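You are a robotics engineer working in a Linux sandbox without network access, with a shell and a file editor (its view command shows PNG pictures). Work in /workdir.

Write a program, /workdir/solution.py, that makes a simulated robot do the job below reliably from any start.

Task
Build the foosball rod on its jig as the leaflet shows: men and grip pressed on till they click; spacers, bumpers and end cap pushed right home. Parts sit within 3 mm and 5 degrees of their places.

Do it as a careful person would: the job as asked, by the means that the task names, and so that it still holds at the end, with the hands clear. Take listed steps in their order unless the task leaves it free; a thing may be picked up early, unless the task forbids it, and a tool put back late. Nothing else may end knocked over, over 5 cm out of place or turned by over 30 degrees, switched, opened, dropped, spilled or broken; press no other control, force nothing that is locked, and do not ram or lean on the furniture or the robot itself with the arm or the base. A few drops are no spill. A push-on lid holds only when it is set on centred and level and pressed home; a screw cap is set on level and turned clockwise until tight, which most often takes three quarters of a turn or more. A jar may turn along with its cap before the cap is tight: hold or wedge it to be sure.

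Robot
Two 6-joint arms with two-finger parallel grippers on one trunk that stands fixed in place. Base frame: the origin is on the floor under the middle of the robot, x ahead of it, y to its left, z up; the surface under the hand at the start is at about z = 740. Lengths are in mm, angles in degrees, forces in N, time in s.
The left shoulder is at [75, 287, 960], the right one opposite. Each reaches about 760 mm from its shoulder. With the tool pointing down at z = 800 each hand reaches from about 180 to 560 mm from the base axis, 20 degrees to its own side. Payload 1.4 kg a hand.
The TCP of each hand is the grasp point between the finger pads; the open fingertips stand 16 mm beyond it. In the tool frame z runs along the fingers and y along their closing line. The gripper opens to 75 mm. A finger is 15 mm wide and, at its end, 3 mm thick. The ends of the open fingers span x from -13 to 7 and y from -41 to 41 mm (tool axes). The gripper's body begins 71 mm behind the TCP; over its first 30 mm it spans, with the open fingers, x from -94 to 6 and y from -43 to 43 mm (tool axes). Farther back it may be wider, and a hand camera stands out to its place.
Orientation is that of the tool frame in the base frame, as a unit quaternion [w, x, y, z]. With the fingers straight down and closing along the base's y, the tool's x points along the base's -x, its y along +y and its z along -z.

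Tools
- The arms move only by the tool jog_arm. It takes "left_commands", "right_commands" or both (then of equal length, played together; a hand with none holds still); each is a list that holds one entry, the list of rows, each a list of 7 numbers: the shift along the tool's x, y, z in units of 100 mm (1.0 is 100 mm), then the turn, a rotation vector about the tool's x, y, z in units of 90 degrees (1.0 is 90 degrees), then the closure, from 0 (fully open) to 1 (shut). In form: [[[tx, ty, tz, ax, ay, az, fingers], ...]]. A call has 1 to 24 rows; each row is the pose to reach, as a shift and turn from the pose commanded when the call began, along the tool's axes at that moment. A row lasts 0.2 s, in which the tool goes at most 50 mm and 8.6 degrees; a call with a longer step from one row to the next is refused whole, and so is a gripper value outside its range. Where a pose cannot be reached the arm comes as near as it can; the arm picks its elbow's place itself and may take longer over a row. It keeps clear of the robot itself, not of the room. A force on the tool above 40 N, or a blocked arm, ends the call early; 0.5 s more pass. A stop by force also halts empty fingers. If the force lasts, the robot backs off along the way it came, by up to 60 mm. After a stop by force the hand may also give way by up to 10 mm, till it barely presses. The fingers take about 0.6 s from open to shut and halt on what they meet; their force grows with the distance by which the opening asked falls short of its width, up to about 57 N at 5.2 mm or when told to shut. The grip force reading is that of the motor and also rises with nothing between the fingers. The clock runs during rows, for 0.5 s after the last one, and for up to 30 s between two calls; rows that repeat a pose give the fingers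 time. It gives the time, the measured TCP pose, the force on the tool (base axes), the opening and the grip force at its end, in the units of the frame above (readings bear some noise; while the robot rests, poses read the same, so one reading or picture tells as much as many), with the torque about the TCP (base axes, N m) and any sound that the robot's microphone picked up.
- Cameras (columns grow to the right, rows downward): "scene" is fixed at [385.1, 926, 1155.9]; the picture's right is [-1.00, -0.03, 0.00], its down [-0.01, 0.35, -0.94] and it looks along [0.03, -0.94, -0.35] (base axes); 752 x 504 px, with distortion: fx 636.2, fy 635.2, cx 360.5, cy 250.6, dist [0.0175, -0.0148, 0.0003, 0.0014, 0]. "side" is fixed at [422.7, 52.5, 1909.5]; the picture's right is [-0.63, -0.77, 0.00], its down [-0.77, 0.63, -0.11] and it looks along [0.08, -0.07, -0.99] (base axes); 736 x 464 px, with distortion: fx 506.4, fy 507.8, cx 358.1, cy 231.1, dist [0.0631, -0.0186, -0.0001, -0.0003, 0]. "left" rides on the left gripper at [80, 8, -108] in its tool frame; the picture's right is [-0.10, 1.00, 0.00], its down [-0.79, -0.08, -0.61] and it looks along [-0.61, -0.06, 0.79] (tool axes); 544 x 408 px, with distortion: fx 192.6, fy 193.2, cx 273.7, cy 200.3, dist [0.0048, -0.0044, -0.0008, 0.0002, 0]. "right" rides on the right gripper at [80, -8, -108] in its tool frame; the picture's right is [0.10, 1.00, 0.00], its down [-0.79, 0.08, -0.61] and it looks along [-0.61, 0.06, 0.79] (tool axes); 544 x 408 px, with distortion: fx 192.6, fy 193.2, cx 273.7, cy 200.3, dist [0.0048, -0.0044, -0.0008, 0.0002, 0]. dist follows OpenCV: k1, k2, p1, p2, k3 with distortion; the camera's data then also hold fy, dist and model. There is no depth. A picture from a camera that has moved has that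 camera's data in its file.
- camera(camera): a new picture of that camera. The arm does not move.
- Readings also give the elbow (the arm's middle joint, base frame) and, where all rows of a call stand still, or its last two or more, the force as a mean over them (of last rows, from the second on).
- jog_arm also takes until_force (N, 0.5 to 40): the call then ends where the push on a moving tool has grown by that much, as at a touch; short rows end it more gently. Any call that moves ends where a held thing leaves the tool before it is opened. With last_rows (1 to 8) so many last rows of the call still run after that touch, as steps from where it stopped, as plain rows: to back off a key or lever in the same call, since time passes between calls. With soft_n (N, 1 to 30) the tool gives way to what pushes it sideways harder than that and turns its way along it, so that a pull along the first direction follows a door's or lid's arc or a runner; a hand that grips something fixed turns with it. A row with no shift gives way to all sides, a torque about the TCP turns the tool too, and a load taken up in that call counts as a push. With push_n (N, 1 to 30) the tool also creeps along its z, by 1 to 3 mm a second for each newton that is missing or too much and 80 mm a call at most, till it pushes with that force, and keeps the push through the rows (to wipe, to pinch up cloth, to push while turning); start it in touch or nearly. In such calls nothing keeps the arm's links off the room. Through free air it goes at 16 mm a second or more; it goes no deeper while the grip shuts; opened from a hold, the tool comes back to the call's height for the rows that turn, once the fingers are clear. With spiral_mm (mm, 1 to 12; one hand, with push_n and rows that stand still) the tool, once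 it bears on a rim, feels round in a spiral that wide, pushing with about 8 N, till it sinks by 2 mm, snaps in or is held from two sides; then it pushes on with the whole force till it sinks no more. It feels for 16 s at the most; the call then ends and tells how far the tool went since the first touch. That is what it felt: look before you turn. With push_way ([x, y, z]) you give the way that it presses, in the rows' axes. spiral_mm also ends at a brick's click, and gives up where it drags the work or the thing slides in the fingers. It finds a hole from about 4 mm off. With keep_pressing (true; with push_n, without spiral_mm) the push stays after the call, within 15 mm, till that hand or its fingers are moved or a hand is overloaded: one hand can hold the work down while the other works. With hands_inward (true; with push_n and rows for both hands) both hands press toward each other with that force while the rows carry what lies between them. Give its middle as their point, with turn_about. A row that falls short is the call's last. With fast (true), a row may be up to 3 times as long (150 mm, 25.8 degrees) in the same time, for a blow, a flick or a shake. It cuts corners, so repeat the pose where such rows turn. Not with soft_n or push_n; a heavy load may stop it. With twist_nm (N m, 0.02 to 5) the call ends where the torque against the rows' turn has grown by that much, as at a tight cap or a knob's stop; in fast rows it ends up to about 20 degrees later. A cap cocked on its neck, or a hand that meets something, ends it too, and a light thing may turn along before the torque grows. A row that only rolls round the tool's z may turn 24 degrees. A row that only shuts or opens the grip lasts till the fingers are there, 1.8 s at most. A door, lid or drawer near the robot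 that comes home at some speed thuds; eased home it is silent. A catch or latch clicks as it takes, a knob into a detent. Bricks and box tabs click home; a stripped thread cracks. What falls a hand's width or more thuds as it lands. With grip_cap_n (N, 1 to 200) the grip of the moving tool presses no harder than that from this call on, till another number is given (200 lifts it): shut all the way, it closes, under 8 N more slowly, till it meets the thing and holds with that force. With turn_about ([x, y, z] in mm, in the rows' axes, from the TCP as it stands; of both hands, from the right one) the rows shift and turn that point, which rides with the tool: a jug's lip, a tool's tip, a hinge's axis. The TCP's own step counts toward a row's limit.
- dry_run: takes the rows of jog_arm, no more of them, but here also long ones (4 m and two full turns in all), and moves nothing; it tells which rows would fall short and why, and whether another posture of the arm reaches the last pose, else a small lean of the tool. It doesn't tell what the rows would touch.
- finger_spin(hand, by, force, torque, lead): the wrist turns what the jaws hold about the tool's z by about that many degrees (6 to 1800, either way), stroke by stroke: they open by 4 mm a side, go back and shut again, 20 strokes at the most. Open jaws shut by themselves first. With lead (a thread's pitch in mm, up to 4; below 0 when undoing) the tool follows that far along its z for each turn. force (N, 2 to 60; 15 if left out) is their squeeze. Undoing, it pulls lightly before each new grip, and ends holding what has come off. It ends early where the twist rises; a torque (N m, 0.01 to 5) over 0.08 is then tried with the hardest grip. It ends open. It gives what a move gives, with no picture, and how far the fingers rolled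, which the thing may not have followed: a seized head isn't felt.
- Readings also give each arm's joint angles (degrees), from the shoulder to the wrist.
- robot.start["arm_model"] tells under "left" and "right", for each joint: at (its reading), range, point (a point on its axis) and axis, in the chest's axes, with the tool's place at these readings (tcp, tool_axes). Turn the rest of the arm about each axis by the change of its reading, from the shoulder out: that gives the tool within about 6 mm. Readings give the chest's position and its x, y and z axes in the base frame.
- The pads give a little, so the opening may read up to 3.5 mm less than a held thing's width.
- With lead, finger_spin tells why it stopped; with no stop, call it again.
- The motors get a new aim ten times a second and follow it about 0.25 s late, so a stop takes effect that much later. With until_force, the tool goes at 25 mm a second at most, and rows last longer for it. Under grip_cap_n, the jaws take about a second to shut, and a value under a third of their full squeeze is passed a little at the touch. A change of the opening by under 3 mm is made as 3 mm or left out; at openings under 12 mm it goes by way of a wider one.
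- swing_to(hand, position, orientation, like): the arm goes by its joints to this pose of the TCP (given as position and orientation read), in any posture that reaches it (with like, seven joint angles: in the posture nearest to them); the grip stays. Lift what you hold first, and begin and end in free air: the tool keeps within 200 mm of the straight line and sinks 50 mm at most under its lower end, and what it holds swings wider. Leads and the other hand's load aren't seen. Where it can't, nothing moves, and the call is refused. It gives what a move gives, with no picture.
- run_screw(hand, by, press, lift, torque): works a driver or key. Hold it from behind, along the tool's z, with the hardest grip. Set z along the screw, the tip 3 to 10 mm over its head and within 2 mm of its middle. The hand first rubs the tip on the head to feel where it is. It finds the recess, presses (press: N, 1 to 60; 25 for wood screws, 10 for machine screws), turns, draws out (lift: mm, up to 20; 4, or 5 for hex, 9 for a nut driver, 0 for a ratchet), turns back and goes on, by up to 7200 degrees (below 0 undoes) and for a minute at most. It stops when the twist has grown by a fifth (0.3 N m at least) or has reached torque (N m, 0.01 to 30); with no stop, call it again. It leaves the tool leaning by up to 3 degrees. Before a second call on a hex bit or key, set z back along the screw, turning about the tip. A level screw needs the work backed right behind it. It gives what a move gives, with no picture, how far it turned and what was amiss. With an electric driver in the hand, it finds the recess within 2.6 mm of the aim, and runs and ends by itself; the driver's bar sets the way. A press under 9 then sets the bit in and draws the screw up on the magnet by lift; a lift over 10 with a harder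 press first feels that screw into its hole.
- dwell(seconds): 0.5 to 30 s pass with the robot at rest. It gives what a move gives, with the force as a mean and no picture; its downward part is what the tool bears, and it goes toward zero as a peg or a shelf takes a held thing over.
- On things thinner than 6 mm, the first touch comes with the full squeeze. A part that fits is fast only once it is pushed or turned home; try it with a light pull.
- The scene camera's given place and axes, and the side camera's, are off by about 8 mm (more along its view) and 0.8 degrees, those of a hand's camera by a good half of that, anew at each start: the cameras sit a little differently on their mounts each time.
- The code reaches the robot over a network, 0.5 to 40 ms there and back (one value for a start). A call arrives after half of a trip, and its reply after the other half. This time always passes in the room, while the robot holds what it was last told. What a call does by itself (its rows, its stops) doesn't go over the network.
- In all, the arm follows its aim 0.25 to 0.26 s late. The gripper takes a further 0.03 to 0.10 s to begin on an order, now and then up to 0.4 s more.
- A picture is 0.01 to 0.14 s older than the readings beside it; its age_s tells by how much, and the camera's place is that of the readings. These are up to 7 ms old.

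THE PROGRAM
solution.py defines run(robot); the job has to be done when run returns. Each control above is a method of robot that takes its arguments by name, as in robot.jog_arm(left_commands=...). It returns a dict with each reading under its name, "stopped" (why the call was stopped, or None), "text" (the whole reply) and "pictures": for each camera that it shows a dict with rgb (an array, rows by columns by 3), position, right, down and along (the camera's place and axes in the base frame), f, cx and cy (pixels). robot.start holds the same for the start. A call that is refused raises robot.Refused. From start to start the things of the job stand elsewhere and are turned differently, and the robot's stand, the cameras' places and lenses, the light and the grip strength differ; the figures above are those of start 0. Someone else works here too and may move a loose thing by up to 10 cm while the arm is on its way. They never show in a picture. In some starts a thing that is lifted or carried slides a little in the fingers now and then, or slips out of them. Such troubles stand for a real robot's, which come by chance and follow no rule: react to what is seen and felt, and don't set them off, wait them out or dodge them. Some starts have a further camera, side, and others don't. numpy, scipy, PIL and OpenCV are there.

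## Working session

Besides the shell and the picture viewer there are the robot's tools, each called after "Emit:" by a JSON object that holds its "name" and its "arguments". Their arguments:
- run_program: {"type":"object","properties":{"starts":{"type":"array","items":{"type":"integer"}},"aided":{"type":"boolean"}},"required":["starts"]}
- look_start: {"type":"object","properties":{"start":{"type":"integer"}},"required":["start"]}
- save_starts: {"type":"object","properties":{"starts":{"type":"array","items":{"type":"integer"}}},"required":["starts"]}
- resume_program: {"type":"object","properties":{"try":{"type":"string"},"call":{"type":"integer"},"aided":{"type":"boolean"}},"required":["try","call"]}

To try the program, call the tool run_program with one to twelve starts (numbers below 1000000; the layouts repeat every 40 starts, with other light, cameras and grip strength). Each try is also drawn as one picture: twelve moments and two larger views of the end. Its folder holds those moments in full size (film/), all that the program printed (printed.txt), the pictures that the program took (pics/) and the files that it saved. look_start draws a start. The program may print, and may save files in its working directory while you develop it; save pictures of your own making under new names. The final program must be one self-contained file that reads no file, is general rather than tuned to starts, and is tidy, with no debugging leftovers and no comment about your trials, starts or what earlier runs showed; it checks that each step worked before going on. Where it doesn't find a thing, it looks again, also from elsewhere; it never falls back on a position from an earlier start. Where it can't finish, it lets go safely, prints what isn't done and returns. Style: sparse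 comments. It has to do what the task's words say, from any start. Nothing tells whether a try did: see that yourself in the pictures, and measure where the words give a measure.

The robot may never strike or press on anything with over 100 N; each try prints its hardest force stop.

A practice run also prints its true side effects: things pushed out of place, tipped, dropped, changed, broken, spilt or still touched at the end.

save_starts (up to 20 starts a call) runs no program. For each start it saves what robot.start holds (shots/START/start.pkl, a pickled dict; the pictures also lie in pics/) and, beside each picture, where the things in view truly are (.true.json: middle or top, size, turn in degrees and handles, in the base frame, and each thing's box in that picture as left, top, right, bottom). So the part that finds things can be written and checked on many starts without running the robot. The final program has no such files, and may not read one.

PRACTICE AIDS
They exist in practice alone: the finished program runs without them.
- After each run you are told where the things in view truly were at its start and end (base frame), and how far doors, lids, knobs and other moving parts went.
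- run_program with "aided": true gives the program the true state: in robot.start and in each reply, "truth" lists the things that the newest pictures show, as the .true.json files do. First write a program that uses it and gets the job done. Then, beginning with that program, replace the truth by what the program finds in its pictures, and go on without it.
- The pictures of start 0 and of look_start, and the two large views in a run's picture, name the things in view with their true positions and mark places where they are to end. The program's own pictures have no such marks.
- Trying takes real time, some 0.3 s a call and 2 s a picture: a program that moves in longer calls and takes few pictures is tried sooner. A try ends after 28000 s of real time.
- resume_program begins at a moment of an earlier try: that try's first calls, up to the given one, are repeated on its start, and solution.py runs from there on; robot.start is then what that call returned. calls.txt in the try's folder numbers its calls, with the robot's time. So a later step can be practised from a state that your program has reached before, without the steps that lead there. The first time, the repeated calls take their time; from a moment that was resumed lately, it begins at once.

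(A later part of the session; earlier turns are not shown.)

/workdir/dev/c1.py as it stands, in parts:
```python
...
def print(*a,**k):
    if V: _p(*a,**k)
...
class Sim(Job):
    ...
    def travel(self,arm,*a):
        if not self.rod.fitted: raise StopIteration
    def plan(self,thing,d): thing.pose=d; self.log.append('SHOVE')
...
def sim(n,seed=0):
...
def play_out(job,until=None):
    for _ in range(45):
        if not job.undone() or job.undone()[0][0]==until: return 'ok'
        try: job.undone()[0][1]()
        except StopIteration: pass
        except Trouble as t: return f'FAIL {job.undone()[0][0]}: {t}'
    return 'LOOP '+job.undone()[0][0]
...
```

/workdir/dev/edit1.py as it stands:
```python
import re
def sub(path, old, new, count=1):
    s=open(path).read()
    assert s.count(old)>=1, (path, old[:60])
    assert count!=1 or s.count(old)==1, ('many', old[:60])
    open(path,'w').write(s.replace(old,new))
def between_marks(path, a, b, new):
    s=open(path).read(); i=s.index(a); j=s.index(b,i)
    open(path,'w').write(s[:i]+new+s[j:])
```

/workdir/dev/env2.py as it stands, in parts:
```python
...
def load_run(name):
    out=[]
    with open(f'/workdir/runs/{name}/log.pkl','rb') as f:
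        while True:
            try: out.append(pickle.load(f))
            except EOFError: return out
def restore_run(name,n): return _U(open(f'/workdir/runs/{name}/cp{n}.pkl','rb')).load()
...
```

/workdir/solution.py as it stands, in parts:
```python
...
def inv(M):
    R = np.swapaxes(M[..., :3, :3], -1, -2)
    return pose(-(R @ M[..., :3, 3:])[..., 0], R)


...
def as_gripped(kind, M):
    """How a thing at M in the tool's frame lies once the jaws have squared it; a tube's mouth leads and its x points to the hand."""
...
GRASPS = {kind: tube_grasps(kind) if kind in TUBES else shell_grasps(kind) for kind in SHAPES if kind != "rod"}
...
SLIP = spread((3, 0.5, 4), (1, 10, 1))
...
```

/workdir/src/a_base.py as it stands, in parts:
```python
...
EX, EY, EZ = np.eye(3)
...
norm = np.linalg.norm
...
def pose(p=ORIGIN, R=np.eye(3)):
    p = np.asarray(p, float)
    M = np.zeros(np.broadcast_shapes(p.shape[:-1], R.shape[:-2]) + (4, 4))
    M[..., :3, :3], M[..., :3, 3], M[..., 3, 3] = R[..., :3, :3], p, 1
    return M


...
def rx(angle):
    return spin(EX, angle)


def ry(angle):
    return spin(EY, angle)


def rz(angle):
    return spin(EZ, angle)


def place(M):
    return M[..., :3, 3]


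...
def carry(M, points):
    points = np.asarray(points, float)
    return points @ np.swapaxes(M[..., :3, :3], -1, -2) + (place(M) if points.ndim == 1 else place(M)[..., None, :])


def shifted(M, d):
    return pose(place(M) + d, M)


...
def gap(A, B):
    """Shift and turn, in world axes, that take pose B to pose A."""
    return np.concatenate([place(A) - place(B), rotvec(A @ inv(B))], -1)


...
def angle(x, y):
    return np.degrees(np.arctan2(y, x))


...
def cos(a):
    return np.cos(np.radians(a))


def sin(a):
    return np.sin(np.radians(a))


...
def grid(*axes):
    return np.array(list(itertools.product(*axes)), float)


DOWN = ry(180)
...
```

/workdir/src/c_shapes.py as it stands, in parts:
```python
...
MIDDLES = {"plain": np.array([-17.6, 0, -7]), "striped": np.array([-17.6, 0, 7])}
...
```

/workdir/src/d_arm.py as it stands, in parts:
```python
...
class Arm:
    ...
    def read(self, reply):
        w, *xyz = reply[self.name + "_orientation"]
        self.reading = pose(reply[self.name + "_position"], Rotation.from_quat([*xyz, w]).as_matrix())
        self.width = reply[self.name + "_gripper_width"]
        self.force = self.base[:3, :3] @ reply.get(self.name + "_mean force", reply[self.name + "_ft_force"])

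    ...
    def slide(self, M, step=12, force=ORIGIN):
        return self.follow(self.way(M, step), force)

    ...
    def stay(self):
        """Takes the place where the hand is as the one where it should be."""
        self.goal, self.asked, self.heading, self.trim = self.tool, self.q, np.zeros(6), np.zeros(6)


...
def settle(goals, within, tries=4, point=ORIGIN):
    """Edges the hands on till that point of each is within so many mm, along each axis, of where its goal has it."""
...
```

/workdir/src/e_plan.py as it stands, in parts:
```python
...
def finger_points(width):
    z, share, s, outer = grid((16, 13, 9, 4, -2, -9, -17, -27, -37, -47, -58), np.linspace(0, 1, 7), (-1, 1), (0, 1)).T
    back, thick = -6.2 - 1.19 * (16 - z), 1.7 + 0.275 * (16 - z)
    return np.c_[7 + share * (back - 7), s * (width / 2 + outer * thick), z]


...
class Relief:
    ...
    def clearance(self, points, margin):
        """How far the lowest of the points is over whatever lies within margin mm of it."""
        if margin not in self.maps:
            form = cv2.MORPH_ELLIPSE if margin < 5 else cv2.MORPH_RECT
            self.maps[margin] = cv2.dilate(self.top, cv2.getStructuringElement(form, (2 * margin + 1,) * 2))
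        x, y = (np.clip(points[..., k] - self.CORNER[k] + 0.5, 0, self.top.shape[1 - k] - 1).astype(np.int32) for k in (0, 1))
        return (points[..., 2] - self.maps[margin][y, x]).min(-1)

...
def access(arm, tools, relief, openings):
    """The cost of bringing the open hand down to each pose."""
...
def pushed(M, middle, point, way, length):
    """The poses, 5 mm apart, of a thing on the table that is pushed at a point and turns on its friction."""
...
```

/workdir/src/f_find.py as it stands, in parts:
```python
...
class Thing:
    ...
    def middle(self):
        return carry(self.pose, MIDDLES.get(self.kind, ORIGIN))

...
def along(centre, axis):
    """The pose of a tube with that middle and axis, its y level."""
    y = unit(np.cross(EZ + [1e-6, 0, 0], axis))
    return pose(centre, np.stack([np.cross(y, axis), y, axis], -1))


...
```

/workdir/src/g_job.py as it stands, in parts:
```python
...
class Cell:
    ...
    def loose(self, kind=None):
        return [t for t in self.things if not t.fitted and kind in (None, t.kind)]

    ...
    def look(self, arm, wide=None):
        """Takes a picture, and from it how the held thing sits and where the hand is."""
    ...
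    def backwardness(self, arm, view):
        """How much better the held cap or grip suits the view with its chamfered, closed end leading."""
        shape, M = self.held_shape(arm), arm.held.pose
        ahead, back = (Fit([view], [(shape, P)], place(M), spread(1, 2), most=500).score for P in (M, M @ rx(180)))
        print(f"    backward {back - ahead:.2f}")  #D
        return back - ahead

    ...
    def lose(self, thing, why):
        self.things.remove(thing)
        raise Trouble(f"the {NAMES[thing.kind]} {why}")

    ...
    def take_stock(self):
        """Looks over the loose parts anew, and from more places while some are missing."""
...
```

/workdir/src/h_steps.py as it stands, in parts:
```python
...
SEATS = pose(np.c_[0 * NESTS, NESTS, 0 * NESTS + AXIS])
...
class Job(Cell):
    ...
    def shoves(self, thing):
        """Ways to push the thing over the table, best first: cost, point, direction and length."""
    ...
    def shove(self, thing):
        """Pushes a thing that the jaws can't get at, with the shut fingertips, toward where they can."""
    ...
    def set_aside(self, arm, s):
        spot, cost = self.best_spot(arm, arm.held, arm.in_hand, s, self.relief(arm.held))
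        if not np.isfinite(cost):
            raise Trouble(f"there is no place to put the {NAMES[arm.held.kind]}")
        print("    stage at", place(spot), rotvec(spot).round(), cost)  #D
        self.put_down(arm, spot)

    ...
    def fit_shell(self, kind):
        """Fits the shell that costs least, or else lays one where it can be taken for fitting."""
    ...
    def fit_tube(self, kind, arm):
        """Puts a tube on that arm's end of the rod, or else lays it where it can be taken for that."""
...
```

```bash
cd /workdir; cat > dev/r3.py <<'E'
exec(open('/workdir/dev/c1.py').read())
job=self=sim(33); play_out(job,'the rod')
thing=t=min(job.things,key=lambda t:norm(t.middle-[7,-403,7]))
around, relief = self.relief(), self.relief(thing)
room, lean, yaw, roll = grid((7, 15, 25, 35), np.arange(0, 64, 6), np.arange(-90, 91, 15), np.arange(0, 360, 45)).T
tips = rz(yaw) @ ry(-lean) @ DOWN @ rz(roll) @ pose([-0.4, 0, -16])
tips = shifted(tips, np.outer(thing.middle[2] / 2 - 2 - carry(tips, finger_points(0))[..., 2].min(1), EZ))
t0=time.time()
for c,point,way,length in job.shoves(t)[:25]:
    starts, ends = shifted(tips, point - np.outer(room, way)), shifted(tips, point + way * length)
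    arm=job.arms[1]; a,b=access(arm, starts, around, 0),access(arm, ends, relief, 0); k=(a+b).argmin()
    M=pushed(t.pose,t.middle,point,way,length)[-1]
    _p(round(c,1),point.round(),way.round(1),length,'->',place(M).round(),round(angle(*M[:2,0])),a.min().round(1),b.min().round(1),(a+b).min().round(1),room[k],lean[k],yaw[k],roll[k])
_p(time.time()-t0)
E
python3 dev/r3.py
```

```text
1.9 [  26. -385.    0.] [-0.9  0.5  0. ] 75 -> [ -45. -364.    0.] 145 0.7 0.2 inf 7.0 0.0 -90.0 0.0
2.0 [  26. -385.    0.] [-0.9  0.5  0. ] 50 -> [ -28. -373.    0.] 126 0.7 0.5 inf 7.0 0.0 -90.0 0.0
2.0 [  27. -388.    0.] [-0.5  0.9  0. ] 75 -> [ -22. -336.    0.] 135 1.4 0.2 inf 7.0 0.0 -90.0 0.0
2.0 [  27. -378.    0.] [-1.  0.  0.] 75 -> [ -47. -398.    0.] 146 0.7 0.3 inf 7.0 0.0 -90.0 0.0
2.2 [  27. -378.    0.] [-1.  0.  0.] 50 -> [ -30. -396.    0.] 124 0.7 0.4 inf 7.0 0.0 -90.0 0.0
3.0 [  27. -388.    0.] [-0.5  0.9  0. ] 50 -> [ -12. -355.    0.] 121 1.4 0.4 inf 7.0 0.0 -90.0 0.0
3.9 [  26. -385.    0.] [-0.9  0.5  0. ] 25 -> [ -10. -380.    0.] 103 0.7 0.4 2.8 25.0 42.0 0.0 270.0
4.1 [  14. -428.    0.] [-0.9 -0.5  0. ] 50 -> [  -6. -417.    0.] 41 1.0 0.7 inf 7.0 0.0 -90.0 0.0
4.1 [  27. -378.    0.] [-1.  0.  0.] 25 -> [ -11. -392.    0.] 100 0.7 0.4 2.5 25.0 42.0 0.0 270.0
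4.3 [   2. -462.    0.] [0.5 0.9 0. ] 75 -> [   1. -330.    0.] 116 0.5 0.4 1.5 25.0 54.0 15.0 315.0
4.4 [  27. -388.    0.] [-0.5  0.9  0. ] 25 -> [  -2. -371.    0.] 102 1.4 0.4 inf 7.0 0.0 -90.0 0.0
4.7 [ -12. -443.    0.] [0.9 0.5 0. ] 75 -> [  20. -352.    0.] 133 0.5 0.5 inf 7.0 0.0 -90.0 0.0
4.8 [  10. -434.    0.] [-0.9  0.5  0. ] 75 -> [  -9. -376.    0.] 13 0.6 0.3 inf 7.0 0.0 -90.0 0.0
5.2 [   2. -462.    0.] [0.5 0.9 0. ] 50 -> [   7. -344.    0.] 101 0.5 0.4 1.3 25.0 54.0 15.0 315.0
5.2 [  23. -403.    0.] [-1.  0.  0.] 25 -> [ -15. -386.    0.] 80 0.6 0.6 inf 7.0 0.0 -90.0 0.0
5.3 [  14. -428.    0.] [-0.9 -0.5  0. ] 75 -> [ -20. -435.    0.] 29 1.0 0.6 inf 7.0 0.0 -90.0 0.0
5.4 [  20. -410.    0.] [-0.9  0.5  0. ] 25 -> [ -12. -373.    0.] 80 0.7 0.6 inf 7.0 0.0 -90.0 0.0
5.6 [  13. -428.    0.] [-1.  0.  0.] 25 -> [   2. -388.    0.] 57 0.5 0.6 inf 7.0 0.0 -90.0 0.0
5.8 [  26. -392.    0.] [-0.9 -0.5  0. ] 25 -> [ -12. -398.    0.] 80 1.0 0.4 2.8 25.0 42.0 0.0 270.0
5.9 [  17. -420.    0.] [-0.5  0.9  0. ] 50 -> [ -15. -342.    0.] 80 0.7 0.5 inf 7.0 0.0 -90.0 0.0
5.9 [   5. -350.    0.] [ 0.5 -0.9  0. ] 75 -> [  21. -445.    0.] 37 0.2 0.4 inf 7.0 0.0 -90.0 0.0
6.0 [  10. -434.    0.] [-0.9  0.5  0. ] 25 -> [   6. -376.    0.] 59 0.6 0.6 inf 7.0 0.0 -90.0 0.0
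6.2 [  14. -428.    0.] [-0.9 -0.5  0. ] 25 -> [   4. -399.    0.] 58 1.0 0.5 inf 7.0 0.0 -90.0 0.0
6.4 [  13. -443.    0.] [-0.5 -0.9  0. ] 75 -> [  -1. -455.    0.] 53 1.7 0.4 2.4 35.0 54.0 15.0 315.0
6.6 [  13. -443.    0.] [-0.5 -0.9  0. ] 50 -> [   6. -432.    0.] 59 1.7 0.6 2.4 35.0 54.0 15.0 315.0
1.690859317779541
```

```bash
cd /workdir; cat > dev/ed32.py <<'E'
exec(open('/workdir/dev/edit1.py').read())
H='/workdir/src/h_steps.py'
between_marks(H,'    def shove(self, thing):','    def set_aside(self','''    def shove(self, thing):
        """Pushes a thing that the jaws can't get at, with the shut fingertips, toward where they can."""
        around, relief = self.relief(), self.relief(thing)
        lean, yaw, roll = grid(np.arange(0, 64, 6), np.arange(-90, 91, 15), np.arange(0, 360, 45)).T
        tips = rz(yaw) @ ry(-lean) @ DOWN @ rz(roll) @ pose([-0.4, 0, -16])
        tips = shifted(tips, np.outer(thing.middle[2] / 2 - 2 - carry(tips, finger_points(0))[..., 2].min(1), EZ))
        for _, point, way, length in self.shoves(thing):
            options = []
            for arm, room in itertools.product(self.arms, (7, 15, 25)):
                starts, ends = shifted(tips, point - way * room), shifted(tips, point + way * length)
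                costs = access(arm, starts, around, 0) + lean / 60 + room / 20
                for k in np.argsort(costs)[:min(8, np.isfinite(costs).sum())]:
                    turns = norm(gap(tips, tips[k])[:, 3:], axis=1)
                    onward = access(arm, ends[turns < 25], relief, 0) + turns[turns < 25] / 40
                    options.append((costs[k] + onward.min(), arm, starts[k], ends[turns < 25][onward.argmin()]))
            cost, arm, start, end = min(options, key=lambda o: o[0], default=[np.inf] * 4)
            if cost < 6:
                break
        else:
            self.lose(thing, "lies where it can't be taken")
        print(f"shove {thing.kind} at {place(thing.pose).round()} {point.round()} {way.round(1)} {length} {arm.name} {gap(end, start).round()} {cost:.1f}")  #D
        if "plan" in dir(self): return self.plan(thing, pushed(thing.pose, thing.middle, point, way, length)[-1])  #D
        self.travel(arm, shifted(start, EZ * 30), 0)
        self.look(arm)
        settle({arm: start}, 1.5, 3)
        arm.slide(end, 4)
        arm.stay()
        arm.slide(shifted(arm.goal, EZ * 35 - way * 10), 8)
        self.things.remove(thing)
        self.take_stock()

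''')
E
python3 dev/ed32.py;  for s in 0 1 2; do python3 dev/c1.py $s 33 -v | grep "shove\|^33\|restage str"; done; time python3 dev/c1.py 0 18
cat > dev/r4.py <<'E'
# graspability of dropped things all over the table, with shoves
exec(open('/workdir/dev/c1.py').read())
n=int(sys.argv[1]); kind=sys.argv[2]; rng=np.random.default_rng(1)
base=sim(n); play_out(base,{'grip':'the right grip','cap':'the left end cap','bumper':'the right bumper','spacer':'the right spacer'}[kind])
import copy
s=1 if kind=='cap' else -1; bad=0
for i in range(int(sys.argv[3])):
    job=copy.copy(base); job.things=[copy.copy(t) for t in base.things]; job.log=[]
    t=min(job.loose(kind),key=lambda t:-s*t.pose[1,3])
    while True:
        x,y,a=rng.uniform(-200,70),s*rng.uniform(290,560),rng.uniform(0,360); up=kind!='grip' and rng.random()<0.4
        t.pose=along(np.array([x,y,t.shape.half if up else t.shape.radius]),EZ if up else np.array([cos(a),sin(a),0]))
        if job.relief(t,job.rod).clearance(carry(t.pose,t.shape.points)*[1,1,0],1)>-0.5 and x>-246+t.shape.half+10 and abs(y)<590-t.shape.half: break
    res='LOOP'
    for _ in range(7):
        try: job.fit_tube(kind,job.arms[s<0])
        except StopIteration:
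            if t.fitted: res='ok'; break
        except Trouble as e: res='FAIL '+str(e); break
    if res!='ok' or 'SHOVE' in job.log or len(job.log)>2: _p(round(x),round(y),'up' if up else round(a),res,*job.log,flush=True)
E
python3 dev/r4.py 37 grip 40
```

```text
shove striped at [  10. -386.    0.] [  26. -385.    0.] [-0.9  0.5  0. ] 75 right [-82.  50.   2.  -0.  18.   0.] 5.3
restage striped at [ -45. -364.    0.] right grasp 35 cost 5.8
restage striped at [-193. -184.    0.] right grasp 29 cost 3.6
33 695 LOOP the last check 6s spare 13 n=22 stage=4+1 plr plr pll pll~ pll pll~ plr SHOVE str^ str str stl str str~ stl spl1 spr2 bul~ bul1 bur2 cal2 grr4
shove striped at [  10. -386.    0.] [  26. -385.    0.] [-0.9  0.5  0. ] 75 right [-82.  50.   2.  -0.  18.   0.] 5.3
restage striped at [ -45. -364.    0.] right grasp 35 cost 5.8
restage striped at [-193. -184.    0.] right grasp 29 cost 3.5
33 695 LOOP the last check 6s spare 13 n=22 stage=4+1 plr plr pll pll~ pll pll~ plr SHOVE str^ str str stl str str~ stl spl1 spr2 bul~ bul1 bur2 cal1 grr4
shove striped at [  10. -386.    0.] [  26. -385.    0.] [-0.9  0.5  0. ] 75 right [-82.  50.   2.  -0.  18.   0.] 5.3
restage striped at [ -45. -364.    0.] right grasp 35 cost 5.8
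restage striped at [-193. -184.    0.] right grasp 29 cost 3.6
33 695 LOOP the last check 6s spare 13 n=22 stage=4+1 plr plr pll pll~ pll pll~ plr SHOVE str^ str str stl str str~ stl spl1 spr2 bul~ bul1 bur2 cal2 grr4
18 645 FAIL the plain shells: the plain shell lies where it can't be taken 2s spare 25 n=6 stage=2+0 
56 -374 152 ok SHOVE grr3
23 -400 198 ok SHOVE grr3
60 -486 195 ok SHOVE grr3
10 -456 330 ok SHOVE grr3
33 -527 170 ok SHOVE grr3
60 -331 174 ok SHOVE SHOVE SHOVE grr~ grr3
42 -404 212 ok SHOVE SHOVE grr3
-13 -338 143 ok SHOVE grr3
-4 -467 155 ok SHOVE grr3
34 -461 292 ok SHOVE grr3
62 -499 285 ok SHOVE grr4
5 -451 330 ok SHOVE grr4
-14 -425 28 ok SHOVE grr3
8 -432 54 ok SHOVE grr3
61 -398 106 ok SHOVE grr3
27 -395 351 ok SHOVE grr4
70 -361 306 ok SHOVE SHOVE SHOVE SHOVE SHOVE grr4
33 -488 217 ok SHOVE grr3
9 -433 220 ok SHOVE grr3
-6 -365 48 ok SHOVE grr3
58 -505 242 ok SHOVE grr~ grr3
real	0m2.447s
user	0m2.469s
sys	0m0.180s
```

```bash
cd /workdir; cat > dev/r5.py <<'E'
# flipped shells
exec(open('/workdir/dev/c1.py').read())
import copy
n=int(sys.argv[1]); rng=np.random.default_rng(1)
for kind in ('plain','striped'):
  base=sim(n); play_out(base,f'the {kind} shells')
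  while len(base.loose(kind))>1: base.fit_shell(kind)
  for roll in (180,90):
    for i in range(int(sys.argv[2])):
        job=copy.copy(base); job.things=[copy.copy(t) for t in base.things]; job.log=[]
        t=job.loose(kind)[0]
        while True:
            x,y,a=rng.uniform(-200,-40),rng.uniform(-330,330),rng.uniform(-60,60)
            t.pose=pose([x,y,7 if roll==180 else 15],rz(a)@rx(roll))@pose(-MIDDLES[kind])
            if job.relief(t).clearance(carry(t.pose,t.shape.points)*[1,1,0],1)>-0.5: break
        res='LOOP'
        for _ in range(5):
            try: job.fit_shell(kind)
            except Trouble as e: res='FAIL '+str(e); break
            if t.fitted: res='ok'; break
        _p(kind,roll,round(x),round(y),round(a),res,*job.log,flush=True)
E
python3 dev/r5.py 37 4; for k in cap bumper spacer; do echo $k; python3 dev/r4.py 37 $k 25 | grep -v " ok "; done
```

```text
plain 180 -196 167 5 ok pll^ plr
plain 180 -147 190 -24 ok pll^ plr
plain 180 -194 19 -5 ok pll^ plr
plain 180 -190 93 42 ok pll^ plr
plain 90 -176 211 22 ok pll^ plr
plain 90 -156 -325 17 ok plr^ plr
plain 90 -166 92 37 ok pll^ plr
plain 90 -196 114 50 ok pll^ plr
striped 180 -161 177 -35 ok stl^ stl
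striped 180 -174 -82 -22 ok str^ stl
striped 180 -199 -157 -9 ok str^ stl
striped 180 -183 88 -14 ok str^ stl
striped 90 -145 29 -36 ok stl^ stl
striped 90 -188 -160 32 ok str^ str
striped 90 -182 -196 -26 ok str^ str
striped 90 -150 -123 9 ok str^ str
cap
bumper
spacer
```

```bash
cd /workdir; python3 - <<'E'
exec(open('/workdir/dev/edit1.py').read())
H='/workdir/src/h_steps.py'
sub(H,'''        self.things.remove(thing)
        self.take_stock()

    def set_aside''','''        self.things.remove(thing)
        self.setbacks += 1
        self.take_stock()

    def set_aside''')
E
cat build.py; python3 build.py; python3 -m pyflakes solution.py 2>/dev/null | head; python3 - <<'E'
exec(open('/workdir/dev/env2.py').read())
# replay check of check_hold/backwardness on recorded pictures
log=load_run('026_start37'); job=restore_run('026_start37',806); arm=job.arms[1]
class R:
    def camera(s,camera): return log[k][2]
arm.robot=R()
for k in (653,658,661):
    v=job.look(arm,SLIP); job.backwardness(arm,v)
log=load_run('026_start18'); job=restore_run('026_start18',333); arm=job.arms[1]; arm.robot=R()
arm.in_hand=arm.taken=as_gripped('plain',inv(GRASPS['plain'].tools[10]))
for k in (282,284,288,290,292,294,296,301):
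    v=job.look(arm,SLIP if k<285 else None); print(gap(arm.held.pose,SEATS[2]).round(1))
E
```

```text
import sys,glob,re
src=''.join(open(f).read() for f in sorted(glob.glob('/workdir/src/[a-y]_*.py')))
if sys.argv[1:]==['final']:
    src=''.join(l for l in src.splitlines(True) if not l.rstrip().endswith('#D'))
else:
    src+=open('/workdir/dev/z_dev.py').read()
    for f in sys.argv[1:]: src+='\n'+open(f).read()
compile(src,'solution.py','exec')
open('/workdir/solution.py','w').write(src); print(len(src.splitlines()),'lines')
2248 lines
    in hand 0 0.48 86 [-0.2  0.3  1.7  0.   1.  -0.1] 0.48 0.49 0.48 0.49 0.50
    look right 0.46 104 [ 0.  -0.3 -0.  -0.   0.   0. ] sd [0.56 0.33 0.55]
    backward 0.08
    in hand 0 0.51 82 [-0.2 -0.   0.4 -0.   0.2  0. ] 0.51 0.51 0.51 0.58 0.58
    look right 0.45 104 [-0.3  0.1 -0.4 -0.   0.   0. ] sd [0.65 0.24 0.64]
    backward 0.07
    in hand 0 0.50 83 [-0.2 -0.1  0.4 -0.   0.1  0. ] 0.50 0.51 0.50 0.56 0.58
    look right 0.42 106 [ 0.6 -0.   0.6 -0.  -0.   0. ] sd [0.7  0.64 0.69]
    backward 0.06
    in hand 0 0.75 349 [-0.2  0.2 -1.5  0.5 -0.7  0. ] 0.75 0.75 0.75 0.75 0.75
    look right 0.54 900 [-0.2  1.8  1.5 -0.  -0.1  0. ] sd [0.08 0.09 0.06]
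[ 6.1 -1.4 30.9 -0.4 -2.2 -0.7]
    in hand 0 0.74 349 [-0.2  0.2 -1.4  0.5 -0.7 -0.1] 0.74 0.74 0.74 0.74 0.74
    look right 0.54 900 [ 0.2 -0.9 -0.1 -0.  -0.  -0. ] sd [0.08 0.1  0.07]
[ 0.2  1.2 21.3 -0.2 -0.1  0.1]
    in hand 0 0.59 118 [ 0.3  0.1 -1.1  0.7 -0.1 -0.4] 0.59 0.59 0.58
    look right 0.56 900 [ 0.4 -1.1 -0.3  0.  -0.1 -0.1] sd [0.07 0.09 0.07]
[-2.4  0.4  5.7 -0.2  0.8  0.3]
    in hand 0 0.63 118 [ 0.   0.2 -1.2  0.9 -0.3 -0.8] 0.63 0.63 0.63
    look right 0.54 900 [ 0.  -0.   0.  -0.  -0.  -0.1] sd [0.08 0.09 0.08]
[ 0.4 -0.3  3.1 -0.6  2.6  0.6]
    in hand 0 0.64 100 [ 0.2  0.1 -0.5  0.4  0.1  0. ] 0.64 0.64 0.64
    look right 0.53 900 [ 0.1 -0.3 -0.7  0.   0.   0. ] sd [0.08 0.09 0.07]
[ 1.6  0.9  1.2 -1.1  4.5  0.1]
    in hand 0 0.60 121 [-0.1  0.2 -1.3  0.9 -0.5 -0.8] 0.60 0.60 0.61
    look right 0.54 900 [ 0.2 -0.6  1.1 -0.  -0.1 -0.1] sd [0.08 0.09 0.08]
[-0.9  0.   2.2 -1.5  3.   0.4]
    in hand 0 0.65 100 [ 0.2  0.1 -0.6  0.5 -0.  -0.1] 0.65 0.65 0.65
    look right 0.57 900 [ 0.3 -0.2 -1.2  0.   0.1 -0. ] sd [0.08 0.1  0.07]
[ 1.8  0.8  1.4 -0.7  5.4  0.2]
    in hand 0 0.65 145 [-0.1  0.2 -1.3  0.9 -0.5 -0.8] 0.65 0.66 0.66
    look right 0.53 900 [-0.1 -0.5  1.   0.  -0.1 -0.1] sd [0.08 0.09 0.08]
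[-0.3 -1.8  4.3 -1.6  1.3  0.5]
```

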